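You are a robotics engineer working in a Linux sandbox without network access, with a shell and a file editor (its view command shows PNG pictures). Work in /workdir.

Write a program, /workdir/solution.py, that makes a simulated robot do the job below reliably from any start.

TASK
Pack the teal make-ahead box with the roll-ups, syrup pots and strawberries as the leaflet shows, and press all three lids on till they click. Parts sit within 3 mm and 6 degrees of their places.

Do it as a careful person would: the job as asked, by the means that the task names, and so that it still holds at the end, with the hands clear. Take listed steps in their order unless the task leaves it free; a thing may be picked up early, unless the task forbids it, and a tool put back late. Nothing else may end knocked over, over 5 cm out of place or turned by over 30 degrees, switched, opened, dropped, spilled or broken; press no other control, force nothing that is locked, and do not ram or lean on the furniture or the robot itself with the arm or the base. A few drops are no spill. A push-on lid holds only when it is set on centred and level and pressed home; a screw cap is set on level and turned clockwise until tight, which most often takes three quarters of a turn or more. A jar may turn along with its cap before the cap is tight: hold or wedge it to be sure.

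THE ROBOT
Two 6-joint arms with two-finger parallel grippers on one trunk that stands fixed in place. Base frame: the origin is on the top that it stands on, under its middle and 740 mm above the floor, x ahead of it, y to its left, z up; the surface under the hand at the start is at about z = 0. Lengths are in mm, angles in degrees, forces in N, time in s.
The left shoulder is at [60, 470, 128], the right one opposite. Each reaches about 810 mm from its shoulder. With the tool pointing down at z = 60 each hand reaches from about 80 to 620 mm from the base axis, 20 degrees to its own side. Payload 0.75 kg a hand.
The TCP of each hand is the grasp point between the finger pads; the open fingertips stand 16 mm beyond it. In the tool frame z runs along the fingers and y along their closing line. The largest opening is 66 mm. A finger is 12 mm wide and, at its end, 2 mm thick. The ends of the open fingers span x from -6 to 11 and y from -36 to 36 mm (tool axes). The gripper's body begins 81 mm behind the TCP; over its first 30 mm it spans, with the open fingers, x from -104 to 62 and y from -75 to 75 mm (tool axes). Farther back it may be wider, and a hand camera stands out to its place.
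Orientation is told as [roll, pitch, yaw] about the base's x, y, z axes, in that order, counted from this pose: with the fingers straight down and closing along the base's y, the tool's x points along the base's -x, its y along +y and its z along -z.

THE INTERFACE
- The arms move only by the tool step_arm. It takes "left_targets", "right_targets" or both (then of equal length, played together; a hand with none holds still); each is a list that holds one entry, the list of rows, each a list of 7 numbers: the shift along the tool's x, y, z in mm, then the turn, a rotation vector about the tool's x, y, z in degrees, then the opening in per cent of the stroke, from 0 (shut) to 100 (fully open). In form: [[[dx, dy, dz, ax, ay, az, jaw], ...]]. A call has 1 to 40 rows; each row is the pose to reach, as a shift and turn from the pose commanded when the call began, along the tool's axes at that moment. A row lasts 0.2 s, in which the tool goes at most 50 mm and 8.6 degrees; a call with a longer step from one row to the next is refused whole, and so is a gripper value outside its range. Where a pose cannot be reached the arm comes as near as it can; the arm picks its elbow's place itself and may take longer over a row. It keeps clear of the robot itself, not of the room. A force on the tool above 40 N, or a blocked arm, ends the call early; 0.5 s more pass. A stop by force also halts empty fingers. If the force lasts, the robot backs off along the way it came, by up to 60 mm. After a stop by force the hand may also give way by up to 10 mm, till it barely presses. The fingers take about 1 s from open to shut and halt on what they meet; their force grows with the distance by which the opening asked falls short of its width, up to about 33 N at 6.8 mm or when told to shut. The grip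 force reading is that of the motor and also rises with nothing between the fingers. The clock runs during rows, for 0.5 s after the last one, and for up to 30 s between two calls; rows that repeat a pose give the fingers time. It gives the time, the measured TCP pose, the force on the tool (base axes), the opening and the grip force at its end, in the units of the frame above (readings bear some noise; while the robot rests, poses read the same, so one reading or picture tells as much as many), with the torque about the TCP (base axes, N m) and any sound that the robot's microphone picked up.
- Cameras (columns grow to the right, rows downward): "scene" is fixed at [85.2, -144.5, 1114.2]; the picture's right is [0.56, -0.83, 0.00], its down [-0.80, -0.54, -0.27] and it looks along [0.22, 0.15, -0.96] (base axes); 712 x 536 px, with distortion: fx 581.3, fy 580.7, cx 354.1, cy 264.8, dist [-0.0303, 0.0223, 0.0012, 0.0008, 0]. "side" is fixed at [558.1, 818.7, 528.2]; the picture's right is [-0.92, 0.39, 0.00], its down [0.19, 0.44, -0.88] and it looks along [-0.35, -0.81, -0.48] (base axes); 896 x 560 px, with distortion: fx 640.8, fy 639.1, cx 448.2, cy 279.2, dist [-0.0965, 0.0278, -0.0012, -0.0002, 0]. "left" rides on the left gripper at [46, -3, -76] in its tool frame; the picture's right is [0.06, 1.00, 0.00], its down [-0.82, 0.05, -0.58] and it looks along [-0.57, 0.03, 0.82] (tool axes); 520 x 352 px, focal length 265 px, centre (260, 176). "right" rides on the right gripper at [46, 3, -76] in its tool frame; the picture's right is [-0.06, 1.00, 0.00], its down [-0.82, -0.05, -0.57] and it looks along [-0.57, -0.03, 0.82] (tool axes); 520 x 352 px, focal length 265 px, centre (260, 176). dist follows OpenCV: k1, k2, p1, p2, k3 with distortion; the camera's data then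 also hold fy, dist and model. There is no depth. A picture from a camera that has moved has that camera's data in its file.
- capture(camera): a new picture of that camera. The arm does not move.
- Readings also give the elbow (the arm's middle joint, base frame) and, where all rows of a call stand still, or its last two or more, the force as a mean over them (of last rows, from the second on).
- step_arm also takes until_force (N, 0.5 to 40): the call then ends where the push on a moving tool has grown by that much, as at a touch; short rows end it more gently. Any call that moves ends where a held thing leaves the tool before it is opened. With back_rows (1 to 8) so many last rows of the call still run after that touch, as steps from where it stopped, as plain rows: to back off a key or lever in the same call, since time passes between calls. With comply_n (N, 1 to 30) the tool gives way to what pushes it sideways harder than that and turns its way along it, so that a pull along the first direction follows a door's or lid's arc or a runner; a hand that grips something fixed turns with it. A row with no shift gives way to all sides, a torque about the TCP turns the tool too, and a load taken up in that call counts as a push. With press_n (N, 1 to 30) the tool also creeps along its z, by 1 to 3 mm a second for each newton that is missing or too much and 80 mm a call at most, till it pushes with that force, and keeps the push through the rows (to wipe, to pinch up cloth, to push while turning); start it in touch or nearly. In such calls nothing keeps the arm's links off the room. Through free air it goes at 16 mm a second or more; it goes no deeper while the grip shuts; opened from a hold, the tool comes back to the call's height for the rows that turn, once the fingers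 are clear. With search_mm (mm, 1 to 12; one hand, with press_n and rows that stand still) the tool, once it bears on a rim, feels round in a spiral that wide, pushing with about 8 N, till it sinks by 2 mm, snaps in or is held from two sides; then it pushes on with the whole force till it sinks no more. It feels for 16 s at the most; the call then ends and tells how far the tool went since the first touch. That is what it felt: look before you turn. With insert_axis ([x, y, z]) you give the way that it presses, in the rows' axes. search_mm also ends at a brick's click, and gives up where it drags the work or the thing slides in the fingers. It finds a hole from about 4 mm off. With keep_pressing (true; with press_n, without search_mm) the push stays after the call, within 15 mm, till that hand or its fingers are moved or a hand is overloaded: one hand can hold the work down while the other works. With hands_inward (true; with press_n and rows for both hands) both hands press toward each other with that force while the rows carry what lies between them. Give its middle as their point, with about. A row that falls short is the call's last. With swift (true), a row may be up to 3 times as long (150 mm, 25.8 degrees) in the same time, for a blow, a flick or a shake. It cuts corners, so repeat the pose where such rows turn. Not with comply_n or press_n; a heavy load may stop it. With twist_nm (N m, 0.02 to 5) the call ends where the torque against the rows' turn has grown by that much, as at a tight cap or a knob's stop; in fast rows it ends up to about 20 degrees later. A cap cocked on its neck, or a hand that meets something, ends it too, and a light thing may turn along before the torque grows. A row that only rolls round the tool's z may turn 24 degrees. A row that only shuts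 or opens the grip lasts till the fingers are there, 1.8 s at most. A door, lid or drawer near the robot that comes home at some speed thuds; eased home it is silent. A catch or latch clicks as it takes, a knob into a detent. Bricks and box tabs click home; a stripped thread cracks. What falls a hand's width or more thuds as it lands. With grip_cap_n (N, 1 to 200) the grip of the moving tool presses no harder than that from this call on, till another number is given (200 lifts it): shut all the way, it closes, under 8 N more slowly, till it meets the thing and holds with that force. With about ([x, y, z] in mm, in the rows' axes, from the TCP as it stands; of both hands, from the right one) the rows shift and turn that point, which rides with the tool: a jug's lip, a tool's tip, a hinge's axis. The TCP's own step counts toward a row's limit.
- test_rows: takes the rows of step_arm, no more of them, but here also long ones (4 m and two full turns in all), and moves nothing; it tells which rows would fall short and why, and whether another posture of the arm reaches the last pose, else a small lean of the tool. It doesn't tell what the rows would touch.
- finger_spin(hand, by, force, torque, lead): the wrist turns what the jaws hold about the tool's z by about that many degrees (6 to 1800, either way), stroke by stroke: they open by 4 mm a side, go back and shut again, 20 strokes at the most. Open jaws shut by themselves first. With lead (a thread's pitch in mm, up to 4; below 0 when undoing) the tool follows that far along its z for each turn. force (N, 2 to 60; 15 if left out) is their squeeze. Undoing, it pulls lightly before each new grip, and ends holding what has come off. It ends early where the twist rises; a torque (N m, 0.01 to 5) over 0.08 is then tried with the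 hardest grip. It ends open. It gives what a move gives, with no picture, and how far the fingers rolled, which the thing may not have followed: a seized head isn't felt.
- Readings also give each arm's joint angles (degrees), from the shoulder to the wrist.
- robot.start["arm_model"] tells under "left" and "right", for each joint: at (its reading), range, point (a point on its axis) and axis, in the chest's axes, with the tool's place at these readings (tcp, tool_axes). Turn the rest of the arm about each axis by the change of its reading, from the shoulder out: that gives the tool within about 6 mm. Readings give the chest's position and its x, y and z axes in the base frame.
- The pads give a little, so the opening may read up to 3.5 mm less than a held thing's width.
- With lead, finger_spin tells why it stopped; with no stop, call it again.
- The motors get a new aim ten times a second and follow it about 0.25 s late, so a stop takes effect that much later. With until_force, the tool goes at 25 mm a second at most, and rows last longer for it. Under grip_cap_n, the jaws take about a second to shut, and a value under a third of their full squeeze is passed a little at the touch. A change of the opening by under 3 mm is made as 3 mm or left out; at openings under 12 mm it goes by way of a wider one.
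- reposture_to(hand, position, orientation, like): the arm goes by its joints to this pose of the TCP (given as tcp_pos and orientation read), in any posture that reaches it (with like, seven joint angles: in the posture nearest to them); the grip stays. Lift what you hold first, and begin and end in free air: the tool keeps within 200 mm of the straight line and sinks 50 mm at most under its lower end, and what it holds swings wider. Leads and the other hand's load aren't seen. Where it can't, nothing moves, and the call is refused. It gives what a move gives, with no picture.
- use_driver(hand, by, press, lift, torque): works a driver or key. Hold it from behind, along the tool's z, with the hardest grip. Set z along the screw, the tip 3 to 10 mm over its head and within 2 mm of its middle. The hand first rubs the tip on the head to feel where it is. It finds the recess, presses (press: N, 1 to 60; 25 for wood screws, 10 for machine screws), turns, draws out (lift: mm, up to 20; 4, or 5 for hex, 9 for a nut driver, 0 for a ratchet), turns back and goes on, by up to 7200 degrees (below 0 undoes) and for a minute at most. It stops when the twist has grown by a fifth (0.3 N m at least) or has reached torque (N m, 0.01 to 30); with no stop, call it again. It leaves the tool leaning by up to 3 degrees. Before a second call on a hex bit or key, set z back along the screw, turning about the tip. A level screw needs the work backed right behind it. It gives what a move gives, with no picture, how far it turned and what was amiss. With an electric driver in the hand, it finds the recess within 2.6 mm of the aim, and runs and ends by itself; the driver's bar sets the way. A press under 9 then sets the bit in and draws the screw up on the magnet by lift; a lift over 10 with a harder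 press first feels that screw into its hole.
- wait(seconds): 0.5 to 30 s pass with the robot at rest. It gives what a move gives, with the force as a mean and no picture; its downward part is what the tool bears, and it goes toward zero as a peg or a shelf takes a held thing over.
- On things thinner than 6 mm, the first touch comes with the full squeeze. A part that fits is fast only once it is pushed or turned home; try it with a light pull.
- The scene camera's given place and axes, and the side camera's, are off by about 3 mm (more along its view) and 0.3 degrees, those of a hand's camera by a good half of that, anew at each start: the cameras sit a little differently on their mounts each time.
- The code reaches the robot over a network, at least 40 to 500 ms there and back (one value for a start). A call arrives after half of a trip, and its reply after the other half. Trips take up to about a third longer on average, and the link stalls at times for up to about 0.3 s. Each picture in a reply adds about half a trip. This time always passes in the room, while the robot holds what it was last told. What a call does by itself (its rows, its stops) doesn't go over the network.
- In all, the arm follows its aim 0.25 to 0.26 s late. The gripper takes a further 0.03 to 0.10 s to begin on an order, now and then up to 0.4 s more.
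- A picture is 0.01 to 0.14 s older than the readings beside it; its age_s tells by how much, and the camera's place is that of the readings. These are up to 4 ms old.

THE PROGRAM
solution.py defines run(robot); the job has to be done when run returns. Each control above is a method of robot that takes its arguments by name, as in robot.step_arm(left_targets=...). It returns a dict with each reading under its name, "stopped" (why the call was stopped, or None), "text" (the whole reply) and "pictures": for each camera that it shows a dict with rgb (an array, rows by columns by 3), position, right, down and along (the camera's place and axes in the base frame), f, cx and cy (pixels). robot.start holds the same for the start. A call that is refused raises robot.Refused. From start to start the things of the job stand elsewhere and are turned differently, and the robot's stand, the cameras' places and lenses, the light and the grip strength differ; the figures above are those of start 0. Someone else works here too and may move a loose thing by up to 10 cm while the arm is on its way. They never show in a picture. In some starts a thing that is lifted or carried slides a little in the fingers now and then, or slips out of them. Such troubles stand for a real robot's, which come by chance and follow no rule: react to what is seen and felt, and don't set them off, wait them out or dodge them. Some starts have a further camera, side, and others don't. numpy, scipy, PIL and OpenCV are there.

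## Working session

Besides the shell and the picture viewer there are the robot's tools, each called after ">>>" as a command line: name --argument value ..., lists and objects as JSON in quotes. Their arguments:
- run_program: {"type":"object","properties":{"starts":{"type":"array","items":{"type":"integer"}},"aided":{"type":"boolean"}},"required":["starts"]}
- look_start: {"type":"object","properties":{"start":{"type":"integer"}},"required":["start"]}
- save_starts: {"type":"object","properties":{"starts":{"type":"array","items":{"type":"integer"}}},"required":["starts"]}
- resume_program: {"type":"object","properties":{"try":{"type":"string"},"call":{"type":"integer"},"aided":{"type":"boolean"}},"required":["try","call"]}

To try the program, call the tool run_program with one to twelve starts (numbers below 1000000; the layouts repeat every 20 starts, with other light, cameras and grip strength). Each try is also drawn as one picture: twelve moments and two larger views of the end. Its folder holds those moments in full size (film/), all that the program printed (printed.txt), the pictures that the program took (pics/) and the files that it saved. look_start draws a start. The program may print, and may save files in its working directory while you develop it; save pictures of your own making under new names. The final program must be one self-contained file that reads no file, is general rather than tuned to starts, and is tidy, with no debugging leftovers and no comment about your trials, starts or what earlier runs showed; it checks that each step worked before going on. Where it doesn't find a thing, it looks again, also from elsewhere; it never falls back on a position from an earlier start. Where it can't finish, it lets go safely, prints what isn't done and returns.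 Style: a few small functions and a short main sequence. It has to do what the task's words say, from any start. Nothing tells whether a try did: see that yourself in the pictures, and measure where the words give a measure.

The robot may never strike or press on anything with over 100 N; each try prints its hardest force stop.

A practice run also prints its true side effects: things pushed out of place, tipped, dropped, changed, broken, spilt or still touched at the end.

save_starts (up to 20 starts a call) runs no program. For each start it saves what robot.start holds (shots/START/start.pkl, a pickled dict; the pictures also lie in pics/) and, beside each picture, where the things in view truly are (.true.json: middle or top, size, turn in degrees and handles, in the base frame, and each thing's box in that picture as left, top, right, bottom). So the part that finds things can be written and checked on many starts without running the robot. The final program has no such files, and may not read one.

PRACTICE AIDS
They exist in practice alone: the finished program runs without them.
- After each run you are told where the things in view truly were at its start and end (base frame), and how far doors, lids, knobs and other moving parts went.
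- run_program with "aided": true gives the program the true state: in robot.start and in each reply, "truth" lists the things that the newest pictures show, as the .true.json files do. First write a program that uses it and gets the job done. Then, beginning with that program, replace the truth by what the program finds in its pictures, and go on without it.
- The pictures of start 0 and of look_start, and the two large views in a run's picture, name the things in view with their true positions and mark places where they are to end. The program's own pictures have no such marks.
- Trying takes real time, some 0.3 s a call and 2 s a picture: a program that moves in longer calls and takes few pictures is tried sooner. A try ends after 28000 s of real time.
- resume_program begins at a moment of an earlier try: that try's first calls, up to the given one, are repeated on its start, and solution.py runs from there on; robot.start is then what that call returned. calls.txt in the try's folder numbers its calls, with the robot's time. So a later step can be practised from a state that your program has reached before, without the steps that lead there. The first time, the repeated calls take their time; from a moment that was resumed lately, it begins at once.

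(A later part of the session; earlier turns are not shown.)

>>> run_program --starts '[242,243,244,245,246,247,248,249,250,251,252,253]'

```text
start 242: the program ran to its end; ended at 1312 s after 718 calls; force stops 0; side effects: none; picture: runs/068_start242/film.png
truly, at the start (base frame, mm): make-ahead box middle [314.0, 85.0, 28.0], turned -93.0 degrees; long divider middle [283.0, -160.0, 27.0], turned -90.0 degrees; short divider middle [243.0, -125.0, 27.0], turned -90.0 degrees; roll-up rack middle [400.0, 489.0, 24.0], turned -90.0 degrees; french toast roll-up middle [474.0, 334.0, 22.0], turned -90.0 degrees; french toast roll-up middle [418.0, 334.0, 22.0], turned -90.0 degrees; french toast roll-up middle [362.0, 334.0, 22.0], turned -90.0 degrees; french toast roll-up middle [306.0, 334.0, 22.0], turned -90.0 degrees; syrup pot middle [250.0, 519.0, 21.0], turned -90.0 degrees; garnish strawberry middle [244.0, 369.0, 21.0], turned -90.0 degrees; syrup pot middle [266.0, 442.0, 21.0], turned -26.0 degrees; garnish strawberry middle [244.0, 294.0, 21.0], turned -90.0 degrees; syrup pot lid middle [104.0, -283.0, 5.0], turned -76.0 degrees; syrup pot lid middle [255.0, -325.0, 9.0], turned -90.0 degrees; make-ahead box lid middle [411.0, -180.0, 18.0], turned 89.0 degrees; box lid tray middle [365.0, -215.0, 8.0], turned -90.0 degrees
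truly, at the end (base frame, mm): make-ahead box middle [169.0, 69.0, 28.0], turned -90.0 degrees; long divider middle [170.0, 61.0, 27.0], turned -180.0 degrees; short divider middle [169.0, 9.0, 27.0], turned -90.0 degrees; roll-up rack middle [169.0, 124.0, 24.0], turned -90.0 degrees; french toast roll-up middle [194.0, 124.0, 21.0], turned -90.0 degrees; french toast roll-up middle [143.0, 123.0, 21.0], turned -90.0 degrees; french toast roll-up middle [234.0, 123.0, 21.0], turned -90.0 degrees; french toast roll-up middle [105.0, 124.0, 21.0], turned -90.0 degrees; syrup pot middle [123.0, -13.0, 21.0], turned 150.0 degrees; garnish strawberry middle [121.0, 35.0, 20.0], turned 2.0 degrees; syrup pot middle [217.0, -13.0, 21.0], turned -70.0 degrees; garnish strawberry middle [217.0, 34.0, 20.0], turned -1.0 degrees; syrup pot lid middle [217.0, -13.0, 35.0], turned -47.0 degrees; syrup pot lid middle [123.0, -12.0, 36.0], turned -44.0 degrees; make-ahead box lid middle [169.0, 69.0, 62.0], turned 90.0 degrees; roll-up tray middle [356.0, 404.0, 9.0], turned -90.0 degrees
Setback: the box is not where it was
Setback: stopped in row 4 (left hand): the held thing left the tool; the commanded pose is now the measured one
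Setback: stopped in row 4 (left hand): the held thing left the tool; the commanded pose is now the measured one
The box is packed and its three lids have clicked.

start 243: the program ran to its end; ended at 1128 s after 708 calls; force stops 0; side effects: none; picture: runs/068_start243/film.png
truly, at the start (base frame, mm): make-ahead box middle [363.0, -4.0, 28.0], turned -92.0 degrees; long divider middle [283.0, -260.0, 27.0], turned -90.0 degrees; short divider middle [243.0, -225.0, 27.0], turned -90.0 degrees; roll-up rack middle [410.0, 380.0, 24.0], turned -90.0 degrees; french toast roll-up middle [484.0, 225.0, 22.0], turned -90.0 degrees; french toast roll-up middle [428.0, 225.0, 22.0], turned -90.0 degrees; french toast roll-up middle [372.0, 225.0, 22.0], turned -90.0 degrees; french toast roll-up middle [316.0, 225.0, 22.0], turned -90.0 degrees; syrup pot middle [239.0, 432.0, 21.0], turned -100.0 degrees; garnish strawberry middle [253.0, 260.0, 21.0], turned -90.0 degrees; syrup pot middle [260.0, 335.0, 21.0], turned -90.0 degrees; garnish strawberry middle [253.0, 185.0, 21.0], turned -90.0 degrees; syrup pot lid middle [140.0, -303.0, 5.0], turned 36.0 degrees; syrup pot lid middle [255.0, -425.0, 9.0], turned -90.0 degrees; make-ahead box lid middle [415.0, -315.0, 18.0], turned -90.0 degrees; roll-up tray middle [365.0, 295.0, 9.0], turned -90.0 degrees
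truly, at the end (base frame, mm): make-ahead box middle [194.0, 7.0, 28.0], turned -90.0 degrees; long divider middle [193.0, -1.0, 27.0], turned 0.0 degrees; short divider middle [194.0, -54.0, 27.0], turned -89.0 degrees; roll-up rack middle [193.0, 62.0, 24.0], turned -90.0 degrees; french toast roll-up middle [218.0, 61.0, 21.0], turned -90.0 degrees; french toast roll-up middle [168.0, 61.0, 21.0], turned -90.0 degrees; french toast roll-up middle [258.0, 61.0, 21.0], turned -90.0 degrees; french toast roll-up middle [128.0, 61.0, 21.0], turned -90.0 degrees; syrup pot middle [148.0, -76.0, 21.0], turned -174.0 degrees; garnish strawberry middle [148.0, -31.0, 20.0], turned 2.0 degrees; syrup pot middle [241.0, -76.0, 21.0], turned -45.0 degrees; garnish strawberry middle [241.0, -29.0, 20.0], turned 1.0 degrees; syrup pot lid middle [240.0, -76.0, 36.0], turned 60.0 degrees; syrup pot lid middle [148.0, -76.0, 35.0], turned -14.0 degrees; make-ahead box lid middle [194.0, 7.0, 62.0], turned -90.0 degrees; box lid tray middle [365.0, -315.0, 8.0], turned -90.0 degrees
The box is packed and its three lids have clicked.

start 244: the program ran to its end; ended at 909 s after 578 calls; force stops 0; side effects: none; picture: runs/068_start244/film.png
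truly, at the start (base frame, mm): make-ahead box middle [337.0, -18.0, 28.0], turned -92.0 degrees; long divider middle [283.0, -260.0, 27.0], turned -90.0 degrees; short divider middle [243.0, -225.0, 27.0], turned -90.0 degrees; roll-up rack middle [399.0, 349.0, 25.0], turned -87.0 degrees; french toast roll-up middle [484.0, 225.0, 22.0], turned -90.0 degrees; french toast roll-up middle [428.0, 225.0, 22.0], turned -90.0 degrees; french toast roll-up middle [372.0, 225.0, 22.0], turned -90.0 degrees; french toast roll-up middle [316.0, 225.0, 22.0], turned -90.0 degrees; syrup pot middle [269.0, 432.0, 21.0], turned 171.0 degrees; garnish strawberry middle [253.0, 260.0, 21.0], turned -90.0 degrees; syrup pot middle [260.0, 335.0, 21.0], turned -90.0 degrees; garnish strawberry middle [253.0, 185.0, 21.0], turned -90.0 degrees; syrup pot lid middle [109.0, -269.0, 5.0], turned -92.0 degrees; syrup pot lid middle [255.0, -425.0, 9.0], turned -90.0 degrees; make-ahead box lid middle [415.0, -315.0, 18.0], turned -90.0 degrees; roll-up tray middle [365.0, 295.0, 9.0], turned -90.0 degrees
truly, at the end (base frame, mm): make-ahead box middle [189.0, 3.0, 28.0], turned -91.0 degrees; long divider middle [189.0, -4.0, 27.0], turned -1.0 degrees; short divider middle [189.0, -57.0, 27.0], turned -91.0 degrees; roll-up rack middle [190.0, 58.0, 24.0], turned -91.0 degrees; french toast roll-up middle [217.0, 57.0, 21.0], turned 89.0 degrees; french toast roll-up middle [166.0, 57.0, 21.0], turned -91.0 degrees; french toast roll-up middle [255.0, 57.0, 21.0], turned -91.0 degrees; french toast roll-up middle [126.0, 60.0, 21.0], turned -91.0 degrees; syrup pot middle [141.0, -78.0, 21.0], turned 96.0 degrees; garnish strawberry middle [142.0, -32.0, 20.0], turned -2.0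 degrees; syrup pot middle [234.0, -81.0, 21.0], turned -44.0 degrees; garnish strawberry middle [237.0, -32.0, 20.0], turned -2.0 degrees; syrup pot lid middle [235.0, -80.0, 36.0], turned -48.0 degrees; syrup pot lid middle [141.0, -78.0, 35.0], turned -31.0 degrees; make-ahead box lid middle [189.0, 3.0, 63.0], turned -91.0 degrees; box lid tray middle [365.0, -315.0, 8.0], turned -90.0 degrees
The box is packed and its three lids have clicked.

start 245: the program ran to its end; ended at 1106 s after 680 calls; force stops 0; side effects: none; picture: runs/068_start245/film.png
truly, at the start (base frame, mm): make-ahead box middle [294.0, -12.0, 28.0], turned -5.0 degrees; long divider middle [283.0, -260.0, 27.0], turned -90.0 degrees; short divider middle [243.0, -225.0, 27.0], turned -90.0 degrees; roll-up rack middle [410.0, 380.0, 24.0], turned -90.0 degrees; french toast roll-up middle [485.0, 254.0, 22.0], turned 108.0 degrees; french toast roll-up middle [430.0, 225.0, 22.0], turned -90.0 degrees; french toast roll-up middle [374.0, 225.0, 22.0], turned -90.0 degrees; french toast roll-up middle [318.0, 225.0, 22.0], turned -90.0 degrees; syrup pot middle [260.0, 410.0, 21.0], turned -90.0 degrees; garnish strawberry middle [253.0, 260.0, 21.0], turned -90.0 degrees; syrup pot middle [260.0, 335.0, 21.0], turned -90.0 degrees; garnish strawberry middle [253.0, 185.0, 21.0], turned -90.0 degrees; syrup pot lid middle [112.0, -308.0, 5.0], turned -100.0 degrees; syrup pot lid middle [255.0, -425.0, 9.0], turned -90.0 degrees; make-ahead box lid middle [415.0, -315.0, 18.0], turned -90.0 degrees; roll-up tray middle [365.0, 295.0, 9.0], turned -90.0 degrees
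truly, at the end (base frame, mm): make-ahead box middle [200.0, 7.0, 28.0], turned -90.0 degrees; long divider middle [200.0, -1.0, 27.0], turned 0.0 degrees; short divider middle [199.0, -54.0, 27.0], turned -90.0 degrees; roll-up rack middle [200.0, 62.0, 24.0], turned -90.0 degrees; french toast roll-up middle [226.0, 62.0, 21.0], turned 90.0 degrees; french toast roll-up middle [175.0, 63.0, 21.0], turned -90.0 degrees; french toast roll-up middle [265.0, 61.0, 21.0], turned -90.0 degrees; french toast roll-up middle [137.0, 62.0, 21.0], turned -90.0 degrees; syrup pot middle [154.0, -75.0, 21.0], turned -118.0 degrees; garnish strawberry middle [155.0, -31.0, 20.0], turned 3.0 degrees; syrup pot middle [247.0, -75.0, 21.0], turned -43.0 degrees; garnish strawberry middle [247.0, -31.0, 20.0], turned 3.0 degrees; syrup pot lid middle [247.0, -75.0, 35.0], turned -40.0 degrees; syrup pot lid middle [154.0, -75.0, 36.0], turned -13.0 degrees; make-ahead box lid middle [200.0, 7.0, 62.0], turned -90.0 degrees; box lid tray middle [365.0, -315.0, 8.0], turned -90.0 degrees
Setback: the roll-up is not where it was
Setback: stopped in row 5 (left hand): the held thing left the tool; the commanded pose is now the measured one
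The box is packed and its three lids have clicked.

start 246: the program ran to its end; ended at 1057 s after 580 calls; force stops 0; side effects: none; picture: runs/068_start246/film.png
truly, at the start (base frame, mm): make-ahead box middle [367.0, -14.0, 28.0], turned -90.0 degrees; long divider middle [112.0, -264.0, 23.0], turned -69.0 degrees; short divider middle [243.0, -225.0, 27.0], turned -90.0 degrees; roll-up rack middle [392.0, 386.0, 24.0], turned -86.0 degrees; french toast roll-up middle [475.0, 236.0, 22.0], turned -86.0 degrees; french toast roll-up middle [419.0, 232.0, 22.0], turned -87.0 degrees; french toast roll-up middle [363.0, 229.0, 22.0], turned -86.0 degrees; french toast roll-up middle [307.0, 225.0, 22.0], turned -87.0 degrees; syrup pot middle [240.0, 406.0, 21.0], turned -86.0 degrees; garnish strawberry middle [242.0, 256.0, 21.0], turned -86.0 degrees; syrup pot middle [264.0, 330.0, 21.0], turned -148.0 degrees; garnish strawberry middle [247.0, 181.0, 21.0], turned -86.0 degrees; syrup pot lid middle [245.0, -345.0, 9.0], turned -90.0 degrees; syrup pot lid middle [272.0, -441.0, 9.0], turned -143.0 degrees; make-ahead box lid middle [415.0, -315.0, 18.0], turned -90.0 degrees; roll-up tray middle [352.0, 298.0, 9.0], turned -86.0 degrees
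truly, at the end (base frame, mm): make-ahead box middle [197.0, 3.0, 28.0], turned -90.0 degrees; long divider middle [197.0, -5.0, 27.0], turned -180.0 degrees; short divider middle [197.0, -57.0, 27.0], turned -90.0 degrees; roll-up rack middle [197.0, 57.0, 24.0], turned -90.0 degrees; french toast roll-up middle [222.0, 57.0, 21.0], turned -90.0 degrees; french toast roll-up middle [170.0, 57.0, 21.0], turned -90.0 degrees; french toast roll-up middle [262.0, 56.0, 21.0], turned -90.0 degrees; french toast roll-up middle [132.0, 57.0, 21.0], turned -90.0 degrees; syrup pot middle [150.0, -79.0, 21.0], turned -87.0 degrees; garnish strawberry middle [151.0, -34.0, 20.0], turned -1.0 degrees; syrup pot middle [244.0, -80.0, 21.0], turned -103.0 degrees; garnish strawberry middle [243.0, -35.0, 20.0], turned 4.0 degrees; syrup pot lid middle [244.0, -80.0, 36.0], turned -30.0 degrees; syrup pot lid middle [150.0, -79.0, 35.0], turned -81.0 degrees; make-ahead box lid middle [197.0, 3.0, 63.0], turned -90.0 degrees; box lid tray middle [365.0, -315.0, 8.0], turned -90.0 degrees
The box is packed and its three lids have clicked.

start 247: the program ran to its end; ended at 924 s after 600 calls; force stops 0; side effects: none; picture: runs/068_start247/film.png
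truly, at the start (base frame, mm): make-ahead box middle [305.0, 90.0, 28.0], turned -14.0 degrees; long divider middle [283.0, -160.0, 27.0], turned -90.0 degrees; short divider middle [243.0, -125.0, 27.0], turned -90.0 degrees; roll-up rack middle [400.0, 482.0, 24.0], turned -89.0 degrees; french toast roll-up middle [476.0, 328.0, 22.0], turned -89.0 degrees; french toast roll-up middle [420.0, 327.0, 22.0], turned -89.0 degrees; french toast roll-up middle [365.0, 326.0, 22.0], turned -89.0 degrees; french toast roll-up middle [309.0, 325.0, 22.0], turned -89.0 degrees; syrup pot middle [258.0, 528.0, 21.0], turned 100.0 degrees; garnish strawberry middle [245.0, 359.0, 21.0], turned -89.0 degrees; syrup pot middle [265.0, 439.0, 21.0], turned 130.0 degrees; garnish strawberry middle [246.0, 284.0, 21.0], turned -89.0 degrees; syrup pot lid middle [113.0, -170.0, 5.0], turned -68.0 degrees; syrup pot lid middle [276.0, -324.0, 9.0], turned 73.0 degrees; make-ahead box lid middle [415.0, -215.0, 18.0], turned -90.0 degrees; roll-up tray middle [357.0, 396.0, 9.0], turned -89.0 degrees
truly, at the end (base frame, mm): make-ahead box middle [199.0, 72.0, 28.0], turned -90.0 degrees; long divider middle [198.0, 65.0, 27.0], turned -180.0 degrees; short divider middle [199.0, 13.0, 27.0], turned -90.0 degrees; roll-up rack middle [200.0, 127.0, 24.0], turned -90.0 degrees; french toast roll-up middle [225.0, 127.0, 21.0], turned -90.0 degrees; french toast roll-up middle [172.0, 127.0, 21.0], turned -90.0 degrees; french toast roll-up middle [263.0, 127.0, 21.0], turned -90.0 degrees; french toast roll-up middle [135.0, 128.0, 21.0], turned -90.0 degrees; syrup pot middle [153.0, -11.0, 21.0], turned -5.0 degrees; garnish strawberry middle [152.0, 37.0, 20.0], turned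 0.0 degrees; syrup pot middle [246.0, -10.0, 21.0], turned 85.0 degrees; garnish strawberry middle [247.0, 37.0, 20.0], turned -1.0 degrees; syrup pot lid middle [246.0, -10.0, 36.0], turned -83.0 degrees; syrup pot lid middle [153.0, -10.0, 36.0], turned 118.0 degrees; make-ahead box lid middle [199.0, 72.0, 63.0], turned -90.0 degrees; roll-up tray middle [357.0, 396.0, 9.0], turned -89.0 degrees
The box is packed and its three lids have clicked.

start 248: the program ran to its end; ended at 1151 s after 650 calls; force stops 0; side effects: none; picture: runs/068_start248/film.png
truly, at the start (base frame, mm): make-ahead box middle [363.0, -12.0, 28.0], turned -23.0 degrees; long divider middle [283.0, -260.0, 27.0], turned -90.0 degrees; short divider middle [243.0, -225.0, 27.0], turned -90.0 degrees; roll-up rack middle [410.0, 380.0, 24.0], turned -90.0 degrees; french toast roll-up middle [484.0, 225.0, 22.0], turned -90.0 degrees; french toast roll-up middle [428.0, 225.0, 22.0], turned -90.0 degrees; french toast roll-up middle [372.0, 225.0, 22.0], turned -90.0 degrees; french toast roll-up middle [316.0, 225.0, 22.0], turned -90.0 degrees; syrup pot middle [260.0, 410.0, 21.0], turned -90.0 degrees; garnish strawberry middle [253.0, 260.0, 21.0], turned -90.0 degrees; syrup pot middle [260.0, 335.0, 21.0], turned -90.0 degrees; garnish strawberry middle [253.0, 185.0, 21.0], turned -90.0 degrees; syrup pot lid middle [54.0, -272.0, 5.0], turned 47.0 degrees; syrup pot lid middle [255.0, -425.0, 9.0], turned -90.0 degrees; make-ahead box lid middle [415.0, -315.0, 18.0], turned -90.0 degrees; make-ahead box leaflet middle [635.0, -37.0, 133.0], turned -91.0 degrees
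truly, at the end (base frame, mm): make-ahead box middle [191.0, 4.0, 28.0], turned -90.0 degrees; long divider middle [190.0, -3.0, 27.0], turned 0.0 degrees; short divider middle [190.0, -56.0, 27.0], turned -89.0 degrees; roll-up rack middle [190.0, 59.0, 24.0], turned -90.0 degrees; french toast roll-up middle [217.0, 59.0, 21.0], turned 90.0 degrees; french toast roll-up middle [165.0, 58.0, 21.0], turned -90.0 degrees; french toast roll-up middle [255.0, 60.0, 21.0], turned -90.0 degrees; french toast roll-up middle [125.0, 58.0, 21.0], turned -90.0 degrees; syrup pot middle [144.0, -78.0, 21.0], turned -150.0 degrees; garnish strawberry middle [145.0, -33.0, 20.0], turned 0.0 degrees; syrup pot middle [238.0, -77.0, 21.0], turned -59.0 degrees; garnish strawberry middle [239.0, -31.0, 20.0], turned 0.0 degrees; syrup pot lid middle [238.0, -77.0, 36.0], turned 139.0 degrees; syrup pot lid middle [144.0, -78.0, 35.0], turned -13.0 degrees; make-ahead box lid middle [191.0, 4.0, 62.0], turned -90.0 degrees; box lid tray middle [364.0, -315.0, 8.0], turned -90.0 degrees
The box is packed and its three lids have clicked.

start 249: the program ran to its end; ended at 1097 s after 668 calls; force stops 0; side effects: none; picture: runs/068_start249/film.png
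truly, at the start (base frame, mm): make-ahead box middle [328.0, 100.0, 28.0], turned -89.0 degrees; long divider middle [283.0, -160.0, 27.0], turned -90.0 degrees; short divider middle [243.0, -125.0, 27.0], turned -90.0 degrees; roll-up rack middle [418.0, 449.0, 25.0], turned -97.0 degrees; french toast roll-up middle [484.0, 325.0, 22.0], turned -90.0 degrees; french toast roll-up middle [428.0, 325.0, 22.0], turned -90.0 degrees; french toast roll-up middle [372.0, 325.0, 22.0], turned -90.0 degrees; french toast roll-up middle [316.0, 325.0, 22.0], turned -90.0 degrees; syrup pot middle [260.0, 510.0, 21.0], turned -90.0 degrees; garnish strawberry middle [253.0, 360.0, 21.0], turned -90.0 degrees; syrup pot middle [260.0, 435.0, 21.0], turned -90.0 degrees; garnish strawberry middle [253.0, 285.0, 21.0], turned -90.0 degrees; syrup pot lid middle [140.0, -298.0, 5.0], turned -79.0 degrees; syrup pot lid middle [255.0, -325.0, 9.0], turned -90.0 degrees; make-ahead box lid middle [415.0, -215.0, 18.0], turned -90.0 degrees; roll-up tray middle [365.0, 395.0, 9.0], turned -90.0 degrees
truly, at the end (base frame, mm): make-ahead box middle [198.0, 77.0, 28.0], turned -91.0 degrees; long divider middle [198.0, 69.0, 27.0], turned 179.0 degrees; short divider middle [197.0, 17.0, 27.0], turned -91.0 degrees; roll-up rack middle [198.0, 130.0, 24.0], turned -91.0 degrees; french toast roll-up middle [223.0, 130.0, 21.0], turned -91.0 degrees; french toast roll-up middle [172.0, 130.0, 21.0], turned -91.0 degrees; french toast roll-up middle [261.0, 128.0, 21.0], turned -91.0 degrees; french toast roll-up middle [133.0, 130.0, 21.0], turned -91.0 degrees; syrup pot middle [150.0, -5.0, 21.0], turned 166.0 degrees; garnish strawberry middle [150.0, 41.0, 20.0], turned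 -1.0 degrees; syrup pot middle [244.0, -6.0, 21.0], turned -135.0 degrees; garnish strawberry middle [243.0, 40.0, 20.0], turned -2.0 degrees; syrup pot lid middle [244.0, -6.0, 35.0], turned -51.0 degrees; syrup pot lid middle [150.0, -5.0, 35.0], turned -43.0 degrees; make-ahead box lid middle [198.0, 77.0, 62.0], turned -91.0 degrees; roll-up tray middle [365.0, 395.0, 9.0], turned -90.0 degrees
Setback: the short divider does not go in
The box is packed and its three lids have clicked.

start 250: the program ran to its end; ended at 944 s after 612 calls; force stops 0; side effects: none; picture: runs/068_start250/film.png
truly, at the start (base frame, mm): make-ahead box middle [344.0, 46.0, 28.0], turned -88.0 degrees; long divider middle [283.0, -210.0, 27.0], turned -90.0 degrees; short divider middle [243.0, -175.0, 27.0], turned -90.0 degrees; roll-up rack middle [410.0, 430.0, 24.0], turned -90.0 degrees; french toast roll-up middle [484.0, 275.0, 22.0], turned -90.0 degrees; french toast roll-up middle [428.0, 275.0, 22.0], turned -90.0 degrees; french toast roll-up middle [372.0, 275.0, 22.0], turned -90.0 degrees; french toast roll-up middle [316.0, 275.0, 22.0], turned -90.0 degrees; syrup pot middle [260.0, 460.0, 21.0], turned -90.0 degrees; garnish strawberry middle [253.0, 310.0, 21.0], turned -90.0 degrees; syrup pot middle [260.0, 385.0, 21.0], turned -90.0 degrees; garnish strawberry middle [253.0, 235.0, 21.0], turned -90.0 degrees; syrup pot lid middle [68.0, -238.0, 5.0], turned 120.0 degrees; syrup pot lid middle [249.0, -389.0, 9.0], turned 156.0 degrees; make-ahead box lid middle [415.0, -265.0, 18.0], turned -90.0 degrees; box lid tray middle [365.0, -265.0, 8.0], turned -90.0 degrees
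truly, at the end (base frame, mm): make-ahead box middle [201.0, 27.0, 28.0], turned -90.0 degrees; long divider middle [202.0, 20.0, 27.0], turned 0.0 degrees; short divider middle [202.0, -33.0, 27.0], turned -90.0 degrees; roll-up rack middle [201.0, 82.0, 24.0], turned -90.0 degrees; french toast roll-up middle [226.0, 81.0, 21.0], turned -90.0 degrees; french toast roll-up middle [176.0, 81.0, 21.0], turned -90.0 degrees; french toast roll-up middle [264.0, 82.0, 21.0], turned -90.0 degrees; french toast roll-up middle [137.0, 82.0, 21.0], turned -90.0 degrees; syrup pot middle [155.0, -55.0, 21.0], turned 179.0 degrees; garnish strawberry middle [154.0, -9.0, 20.0], turned -1.0 degrees; syrup pot middle [248.0, -55.0, 21.0], turned -60.0 degrees; garnish strawberry middle [248.0, -8.0, 20.0], turned 0.0 degrees; syrup pot lid middle [248.0, -55.0, 35.0], turned 180.0 degrees; syrup pot lid middle [155.0, -55.0, 36.0], turned -144.0 degrees; make-ahead box lid middle [201.0, 28.0, 63.0], turned -90.0 degrees; roll-up tray middle [365.0, 345.0, 9.0], turned -90.0 degrees
Setback: the box is not where it was
The box is packed and its three lids have clicked.

start 251: the program ran to its end; ended at 1404 s after 729 calls; force stops 0; side effects: none; picture: runs/068_start251/film.png
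truly, at the start (base frame, mm): make-ahead box middle [372.0, -2.0, 28.0], turned -97.0 degrees; long divider middle [283.0, -260.0, 27.0], turned -90.0 degrees; short divider middle [243.0, -225.0, 27.0], turned -90.0 degrees; roll-up rack middle [405.0, 398.0, 24.0], turned -89.0 degrees; french toast roll-up middle [481.0, 245.0, 22.0], turned -89.0 degrees; french toast roll-up middle [426.0, 244.0, 22.0], turned -89.0 degrees; french toast roll-up middle [370.0, 243.0, 22.0], turned -89.0 degrees; french toast roll-up middle [314.0, 242.0, 22.0], turned -89.0 degrees; syrup pot middle [255.0, 426.0, 21.0], turned -89.0 degrees; garnish strawberry middle [250.0, 275.0, 21.0], turned -89.0 degrees; syrup pot middle [276.0, 364.0, 21.0], turned -61.0 degrees; garnish strawberry middle [252.0, 200.0, 21.0], turned -89.0 degrees; syrup pot lid middle [59.0, -339.0, 5.0], turned 138.0 degrees; syrup pot lid middle [266.0, -430.0, 9.0], turned -121.0 degrees; make-ahead box lid middle [415.0, -315.0, 18.0], turned -90.0 degrees; roll-up tray middle [362.0, 312.0, 9.0], turned -89.0 degrees
truly, at the end (base frame, mm): make-ahead box middle [196.0, 7.0, 28.0], turned -90.0 degrees; long divider middle [196.0, -1.0, 27.0], turned 0.0 degrees; short divider middle [196.0, -53.0, 27.0], turned -90.0 degrees; roll-up rack middle [195.0, 62.0, 24.0], turned -90.0 degrees; french toast roll-up middle [219.0, 63.0, 21.0], turned -90.0 degrees; french toast roll-up middle [168.0, 62.0, 21.0], turned -90.0 degrees; french toast roll-up middle [260.0, 62.0, 21.0], turned -90.0 degrees; french toast roll-up middle [130.0, 62.0, 21.0], turned -89.0 degrees; syrup pot middle [148.0, -75.0, 21.0], turned -132.0 degrees; garnish strawberry middle [149.0, -27.0, 20.0], turned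 -3.0 degrees; syrup pot middle [242.0, -76.0, 21.0], turned -47.0 degrees; garnish strawberry middle [242.0, -29.0, 20.0], turned 1.0 degrees; syrup pot lid middle [242.0, -75.0, 36.0], turned 169.0 degrees; syrup pot lid middle [148.0, -75.0, 36.0], turned -42.0 degrees; make-ahead box lid middle [195.0, 7.0, 63.0], turned -90.0 degrees; box lid tray middle [365.0, -315.0, 8.0], turned -90.0 degrees
Setback: the strawberry is not where it was
Setback: stopped in row 7 (right hand): the force on the tool changed by as much as was asked; the commanded pose now lies on the row's line, as far along as the tool got
Setback: the fingers do not get round the strawberry
Setback: stopped in row 7 (right hand): the force on the tool changed by as much as was asked; the commanded pose now lies on the row's line, as far along as the tool got
Setback: the fingers do not get round the strawberry
Setback: the fingers do not get round the strawberry
The box is packed and its three lids have clicked.

start 252: the program ran to its end; ended at 938 s after 606 calls; force stops 0; side effects: none; picture: runs/068_start252/film.png
truly, at the start (base frame, mm): make-ahead box middle [266.0, -33.0, 28.0], turned -7.0 degrees; long divider middle [283.0, -260.0, 27.0], turned -90.0 degrees; short divider middle [243.0, -225.0, 27.0], turned -90.0 degrees; roll-up rack middle [410.0, 380.0, 24.0], turned -90.0 degrees; french toast roll-up middle [484.0, 225.0, 22.0], turned -90.0 degrees; french toast roll-up middle [428.0, 225.0, 22.0], turned -90.0 degrees; french toast roll-up middle [372.0, 225.0, 22.0], turned -90.0 degrees; french toast roll-up middle [316.0, 225.0, 22.0], turned -90.0 degrees; syrup pot middle [260.0, 410.0, 21.0], turned -90.0 degrees; garnish strawberry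 middle [253.0, 260.0, 21.0], turned -90.0 degrees; syrup pot middle [260.0, 335.0, 21.0], turned -90.0 degrees; garnish strawberry middle [253.0, 185.0, 21.0], turned -90.0 degrees; syrup pot lid middle [135.0, -312.0, 5.0], turned -47.0 degrees; syrup pot lid middle [255.0, -425.0, 9.0], turned -90.0 degrees; make-ahead box lid middle [415.0, -315.0, 18.0], turned -90.0 degrees; roll-up tray middle [365.0, 295.0, 9.0], turned -90.0 degrees
truly, at the end (base frame, mm): make-ahead box middle [193.0, 0.0, 28.0], turned -90.0 degrees; long divider middle [192.0, -9.0, 27.0], turned 0.0 degrees; short divider middle [193.0, -61.0, 27.0], turned -90.0 degrees; roll-up rack middle [193.0, 54.0, 24.0], turned -90.0 degrees; french toast roll-up middle [218.0, 54.0, 21.0], turned -91.0 degrees; french toast roll-up middle [166.0, 55.0, 21.0], turned -90.0 degrees; french toast roll-up middle [257.0, 54.0, 21.0], turned -91.0 degrees; french toast roll-up middle [128.0, 54.0, 21.0], turned -90.0 degrees; syrup pot middle [146.0, -82.0, 21.0], turned -138.0 degrees; garnish strawberry middle [146.0, -34.0, 20.0], turned -2.0 degrees; syrup pot middle [239.0, -83.0, 21.0], turned -44.0 degrees; garnish strawberry middle [240.0, -36.0, 20.0], turned 1.0 degrees; syrup pot lid middle [239.0, -83.0, 36.0], turned 13.0 degrees; syrup pot lid middle [146.0, -82.0, 35.0], turned -15.0 degrees; make-ahead box lid middle [193.0, 0.0, 63.0], turned -90.0 degrees; box lid tray middle [365.0, -315.0, 8.0], turned -90.0 degrees
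Setback: the long divider goes in beside its slot
The box is packed and its three lids have clicked.

start 253: the program ran to its end; ended at 1195 s after 596 calls; force stops 0; side effects: none; picture: runs/068_start253/film.png
truly, at the start (base frame, mm): make-ahead box middle [271.0, -3.0, 28.0], turned 164.0 degrees; long divider middle [283.0, -260.0, 27.0], turned -90.0 degrees; short divider middle [243.0, -225.0, 27.0], turned -90.0 degrees; roll-up rack middle [410.0, 380.0, 24.0], turned -90.0 degrees; french toast roll-up middle [484.0, 225.0, 22.0], turned -90.0 degrees; french toast roll-up middle [428.0, 225.0, 22.0], turned -90.0 degrees; french toast roll-up middle [372.0, 225.0, 22.0], turned -90.0 degrees; french toast roll-up middle [316.0, 225.0, 22.0], turned -90.0 degrees; syrup pot middle [260.0, 410.0, 21.0], turned -90.0 degrees; garnish strawberry middle [253.0, 260.0, 21.0], turned -90.0 degrees; syrup pot middle [260.0, 335.0, 21.0], turned -90.0 degrees; garnish strawberry middle [253.0, 185.0, 21.0], turned -90.0 degrees; syrup pot lid middle [98.0, -278.0, 5.0], turned -92.0 degrees; syrup pot lid middle [267.0, -443.0, 9.0], turned -104.0 degrees; make-ahead box lid middle [415.0, -315.0, 18.0], turned -90.0 degrees; roll-up tray middle [365.0, 295.0, 9.0], turned -90.0 degrees
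truly, at the end (base frame, mm): make-ahead box middle [196.0, 4.0, 28.0], turned -90.0 degrees; long divider middle [197.0, -5.0, 27.0], turned -180.0 degrees; short divider middle [197.0, -57.0, 27.0], turned -90.0 degrees; roll-up rack middle [196.0, 57.0, 24.0], turned -90.0 degrees; french toast roll-up middle [223.0, 57.0, 21.0], turned 90.0 degrees; french toast roll-up middle [169.0, 58.0, 21.0], turned -90.0 degrees; french toast roll-up middle [261.0, 58.0, 21.0], turned -90.0 degrees; french toast roll-up middle [131.0, 57.0, 21.0], turned -90.0 degrees; syrup pot middle [150.0, -78.0, 21.0], turned -122.0 degrees; garnish strawberry middle [151.0, -33.0, 20.0], turned 0.0 degrees; syrup pot middle [243.0, -79.0, 21.0], turned -42.0 degrees; garnish strawberry middle [245.0, -34.0, 20.0], turned 1.0 degrees; syrup pot lid middle [243.0, -79.0, 36.0], turned -46.0 degrees; syrup pot lid middle [150.0, -78.0, 36.0], turned -58.0 degrees; make-ahead box lid middle [196.0, 4.0, 62.0], turned -90.0 degrees; box lid tray middle [365.0, -315.0, 8.0], turned -90.0 degrees
The box is packed and its three lids have clicked.
```

```bash
cd /workdir; cmp solution.py dev/final_068.py && echo same; cat dev/judge.py; head -3 w/j066.txt; ls runs/068_start242 | head
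```

```text
same
"""judge.py < lines 'start | box x y yaw | long | short | rack | 4 rolls | pot berry pot berry | 2 caps | lid' (x y yaw each)"""
import sys, numpy as np
names=['long','short','rack']+['roll']*4+['pot','berry','pot','berry','cap','cap','lid']
G=dict(long=[(8,0,90)],short=[(60.7,0,0)],rack=[(-54.3,0,0)],roll=[(-54.3,y,0) for y in (64.15,-64.15,26.1,-26.1)],pot=[(82.8,47,None),(82.8,-47,None)],berry=[(36.1,47,90),(36.1,-47,90)],lid=[(0,0,0)]); G['cap']=G['pot']
for line in sys.stdin:
    v=[float(x) for x in line.replace('|',' ').split()]
    if not v: continue
    P=np.array(v[1:]).reshape(-1,3); b=P[0]; a=np.radians(b[2]); R=np.array([[np.cos(a),np.sin(a)],[-np.sin(a),np.cos(a)]]); W={}
    for n,p in zip(names,P[1:]):
        q=R@(p[:2]-b[:2]); g=min(G[n],key=lambda g:np.hypot(*(q-g[:2]))); e=np.hypot(*(q-g[:2])); per=360 if n=='berry' else 180
        y=0 if g[2] is None else abs((p[2]-b[2]-g[2]+per/2)%per-per/2); W[n]=np.maximum(W.get(n,(0,0)),(e,y))
    m=np.max(list(W.values()),0); print(int(v[0]),'OK ' if m[0]<=3 and m[1]<=6 else 'OUT',' '.join('%s %.1f/%.0f'%(n,*w) for n,w in W.items()))
232 197 1 -90 197 -6 0 197 -60 -90 197 55 -90 223 55 -90 172 56 -90 262 56 -90 132 56 -90 150 -81 0 150 -33 -2 244 -80 0 243 -33 2 244 -80 0 150 -81 0 197 1 -90
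233 197 4 -90 197 -3 180 196 -56 -90 197 58 -90 224 58 90 170 59 -90 262 58 -90 132 59 -91 150 -78 0 152 -32 0 243 -79 0 244 -30 -1 244 -78 0 150 -78 0 197 4 -90
234 201 70 -90 201 62 -180 202 10 -90 200 124 -89 225 125 -89 173 124 -89 265 125 -89 135 123 -89 154 -13 0 154 35 0 249 -12 0 247 33 2 249 -12 0 154 -13 0 201 70 -90
calls.txt
film
film.png
pics
printed.txt
solution.py
```

```bash
cd /workdir; cat > w/j068.txt <<'E'
242 169 69 -90 170 61 -180 169 9 -90 169 124 -90 194 124 -90 143 123 -90 234 123 -90 105 124 -90 123 -13 0 121 35 2 217 -13 0 217 34 -1 217 -13 0 123 -12 0 169 69 90
243 194 7 -90 193 -1 0 194 -54 -89 193 62 -90 218 61 -90 168 61 -90 258 61 -90 128 61 -90 148 -76 0 148 -31 2 241 -76 0 241 -29 1 240 -76 0 148 -76 0 194 7 -90
244 189 3 -91 189 -4 -1 189 -57 -91 190 58 -91 217 57 89 166 57 -91 255 57 -91 126 60 -91 141 -78 0 142 -32 -2 234 -81 0 237 -32 -2 235 -80 0 141 -78 0 189 3 -91
245 200 7 -90 200 -1 0 199 -54 -90 200 62 -90 226 62 90 175 63 -90 265 61 -90 137 62 -90 154 -75 0 155 -31 3 247 -75 0 247 -31 3 247 -75 0 154 -75 0 200 7 -90
246 197 3 -90 197 -5 -180 197 -57 -90 197 57 -90 222 57 -90 170 57 -90 262 56 -90 132 57 -90 150 -79 0 151 -34 -1 244 -80 0 243 -35 4 244 -80 0 150 -79 0 197 3 -90
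247 199 72 -90 198 65 -180 199 13 -90 200 127 -90 225 127 -90 172 127 -90 263 127 -90 135 128 -90 153 -11 0 152 37 0 246 -10 0 247 37 -1 246 -10 0 153 -10 0 199 72 -90
248 191 4 -90 190 -3 0 190 -56 -89 190 59 -90 217 59 90 165 58 -90 255 60 -90 125 58 -90 144 -78 0 145 -33 0 238 -77 0 239 -31 0 238 -77 0 144 -78 0 191 4 -90
249 198 77 -91 198 69 179 197 17 -91 198 130 -91 223 130 -91 172 130 -91 261 128 -91 133 130 -91 150 -5 0 150 41 -1 244 -6 0 243 40 -2 244 -6 0 150 -5 0 198 77 -91
250 201 27 -90 202 20 0 202 -33 -90 201 82 -90 226 81 -90 176 81 -90 264 82 -90 137 82 -90 155 -55 0 154 -9 -1 248 -55 0 248 -8 0 248 -55 0 155 -55 0 201 28 -90
251 196 7 -90 196 -1 0 196 -53 -90 195 62 -90 219 63 -90 168 62 -90 260 62 -90 130 62 -89 148 -75 0 149 -27 -3 242 -76 0 242 -29 1 242 -75 0 148 -75 0 195 7 -90
252 193 0 -90 192 -9 0 193 -61 -90 193 54 -90 218 54 -91 166 55 -90 257 54 -91 128 54 -90 146 -82 0 146 -34 -2 239 -83 0 240 -36 1 239 -83 0 146 -82 0 193 0 -90
253 196 4 -90 197 -5 -180 197 -57 -90 196 57 -90 223 57 90 169 58 -90 261 58 -90 131 57 -90 150 -78 0 151 -33 0 243 -79 0 245 -34 1 243 -79 0 150 -78 0 196 4 -90
E
python3 dev/judge.py < w/j068.txt; grep -n "open(\|import \|truth\|debug\|dbg" solution.py; wc -l solution.py; grep -n "#" solution.py | cut -c1-170 | head -60
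```

```text
242 OK  long 1.0/0 short 0.7/0 rack 0.7/0 roll 1.3/0 pot 1.3/0 berry 2.3/2 cap 2.1/0 lid 0.0/0
243 OK  long 1.0/0 short 0.3/1 rack 1.2/0 roll 2.1/0 pot 1.0/0 berry 2.1/2 cap 1.0/0 lid 0.0/0
244 OK  long 1.0/0 short 1.3/0 rack 0.7/0 roll 2.3/0 pot 1.1/0 berry 2.5/1 cap 1.1/0 lid 0.0/0
245 OK  long 0.0/0 short 1.0/0 rack 0.7/0 roll 2.0/0 pot 1.3/0 berry 2.8/3 cap 1.3/0 lid 0.0/0
246 OK  long 0.0/0 short 0.7/0 rack 0.3/0 roll 1.6/0 pot 0.8/0 berry 2.1/4 cap 0.8/0 lid 0.0/0
247 OK  long 1.4/0 short 1.7/0 rack 1.2/0 roll 1.7/0 pot 1.0/0 berry 1.5/1 cap 1.3/0 lid 0.0/0
248 OK  long 1.4/0 short 1.2/1 rack 1.2/0 roll 1.9/0 pot 1.8/0 berry 1.5/0 cap 1.8/0 lid 0.0/0
249 OUT long 0.1/0 short 0.7/0 rack 1.6/0 roll 3.0/0 pot 0.8/0 berry 1.4/1 cap 0.8/0 lid 0.0/0
250 OK  long 1.4/0 short 1.2/0 rack 0.7/0 roll 1.3/0 pot 1.3/0 berry 1.1/1 cap 1.3/0 lid 1.0/0
251 OUT long 0.0/0 short 0.7/0 rack 1.2/0 roll 3.5/1 pot 1.3/0 berry 2.1/3 cap 1.3/0 lid 1.0/0
252 OK  long 1.4/0 short 0.3/0 rack 0.3/0 roll 1.1/1 pot 1.0/0 berry 2.1/2 cap 1.0/0 lid 0.0/0
253 OK  long 1.4/0 short 1.0/0 rack 1.3/0 roll 1.6/0 pot 1.3/0 berry 2.8/1 cap 1.3/0 lid 0.0/0
7:from collections import namedtuple
8:from contextlib import suppress
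9:from dataclasses import dataclass
10:from functools import cached_property, lru_cache
11:from itertools import chain, islice, product
13:import cv2
14:import numpy as np
15:from numpy.linalg import inv, norm
16:from scipy import ndimage
17:from scipy.linalg import block_diag
18:from scipy.signal import fftconvolve
19:from scipy.spatial import ConvexHull
20:from scipy.spatial.transform import Rotation
1915 solution.py
23:# ---------------------------------------------------------------- geometry
175:# ---------------------------------------------------------------- pictures
242:        # A broad face at a grazing angle mirrors what lies beyond it, so its far edge does not show.
407:    likeness = np.maximum(likeness, 0.3 * in_range(view.image, GLARE_RANGE))    # sunlight washes colours out
428:# ---------------------------------------------------------------- the parts
429:# A part's origin is the middle of its underside, a roll-up's is on its axis.
430:# The box's x points to its pot end.
434:CRADLES = (64.15, -64.15, 26.1, -26.1)    # where the roll-ups lie across the rack
435:BERRY_AXIS = level(-0.95, -0.3, 14.2, -9.3) @ pose(turn=(0, 24.2, 0))    # x points to the tip
436:BERRY_CROWN = (-5.7, 0.3, 31.5)           # its highest point, on whichever side it rests
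437:BERRY_RESTS = [np.eye(4)] + [BERRY_AXIS @ pose((x, 0, 0), turn) @ inv(BERRY_AXIS) for x, turn in     # its flat sides
498:PAD = (3, 0, 16)          # the middle of the fingertips, in the tool's frame
565:    tints: list               # functions of colour, one of which falls across its silhouette
566:    colours: list             # bounds of hue, saturation and value
567:    coloured: int = 1         # so many of the first solids show those colours
568:    rim: float = 0            # the radius of a round rim by which it is told sooner than by colour
569:    clear: tuple = ()         # further solids, which are milky and show no sure outline
570:    turns: tuple = HALVES     # the turns about z that leave it the same
571:    twins: tuple = (0,)       # the turns at which it looks much alike
572:    plate: bool = False       # it is a thin white plate, which any long bright edge resembles
573:    holds: tuple = ()         # x, y, z where the fingers may close on it, and the yaw of their closing line from y
574:    past: float = 0           # how far the fingertips go past that point
575:    peek: float = 0           # how far back the open hand has to stay for its camera to see the near end
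576:    width: float = 0          # between the fingers
577:    taper: float = 0          # how much narrower it is where they close across its x
578:    squeeze: float = 200      # N
579:    leans: tuple = ((0, 0),)  # how the tool may lean sideways and backward
580:    catches: tuple = ()       # further holds, good only for fishing it out of a corner
581:    soft: bool = False        # it flattens in the grip
582:    vague: float = 0          # the share by which its size may seem to differ
583:    swing: tuple = (0.3, 2.5, 0.3)  # how far it is apt to turn between the fingers, in the tool's axes
584:    axes: tuple = (0, 2)      # those of its axes whose direction can be seen
641:           [((8, 29), (0.25, 2), (40, 999)), WHITE_RANGE],     # glare may turn the syrup white
647:# ---------------------------------------------------------------- what is where
717:# ---------------------------------------------------------------- the arms
724:SAG = np.array([0, 0.14, 0.13, 0.4, 0.4, 0])    # degrees for each N m
725:WRIST = 199.8             # from the wrist's middle to the TCP
726:REACH = 604               # from the shoulder to the wrist's middle
727:ELBOW = 33                # how far the elbow may swing out beyond the shoulder, where a wall may stand
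790:        self.way = np.zeros(6)                      # how each joint turned last, from -1 to 1
961:# ---------------------------------------------------------------- looking
965:SLIDES = (-39, -26, -13, 13, 26, 39)      # how far along its length a plate is tried, since its ends are faint
976:        self.slacks = []          # covariances of what may befall it unseen, the likeliest first
977:        self.rough = False        # only the scene camera has told its place
978:        self.perched = False      # it was found lying on other things, at a height that is still unsure
979:        self.origin = None        # where it was taken from
980:        self.hunches = []         # poses at which to try it when it is lost
981:        self.tried = []           # the tool poses in which a hand has come for it in vain
982:        self.seeds = None         # where a berry's seeds lie, in the frame of its axis
983:        self.keel = np.eye(4)     # how a berry has rolled over, which its outline hardly shows
984:        self.tumbles = 0          # how often it would not be rolled back
1062:        self.shots = {}           # the newest of each camera
1291:# ---------------------------------------------------------------- finding
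1294:VIEWS = [(40, 42, 290), (0, 55, 350), (-36, 55, 350), (-40, 42, 290)]     # swerve, slant and distance
1391:# ---------------------------------------------------------------- planning
1393:CLEAR = 80                # at this height the fingertips pass over everything
1394:CARRY = 100               # how high the underside of a carried thing is
1404:    meet: float           # from this far above it, the part may touch something
1405:    drop: float = -1      # this far above it, the part is let go
1406:    shy: float = 0        # how much higher than elsewhere the fingers take it here
```

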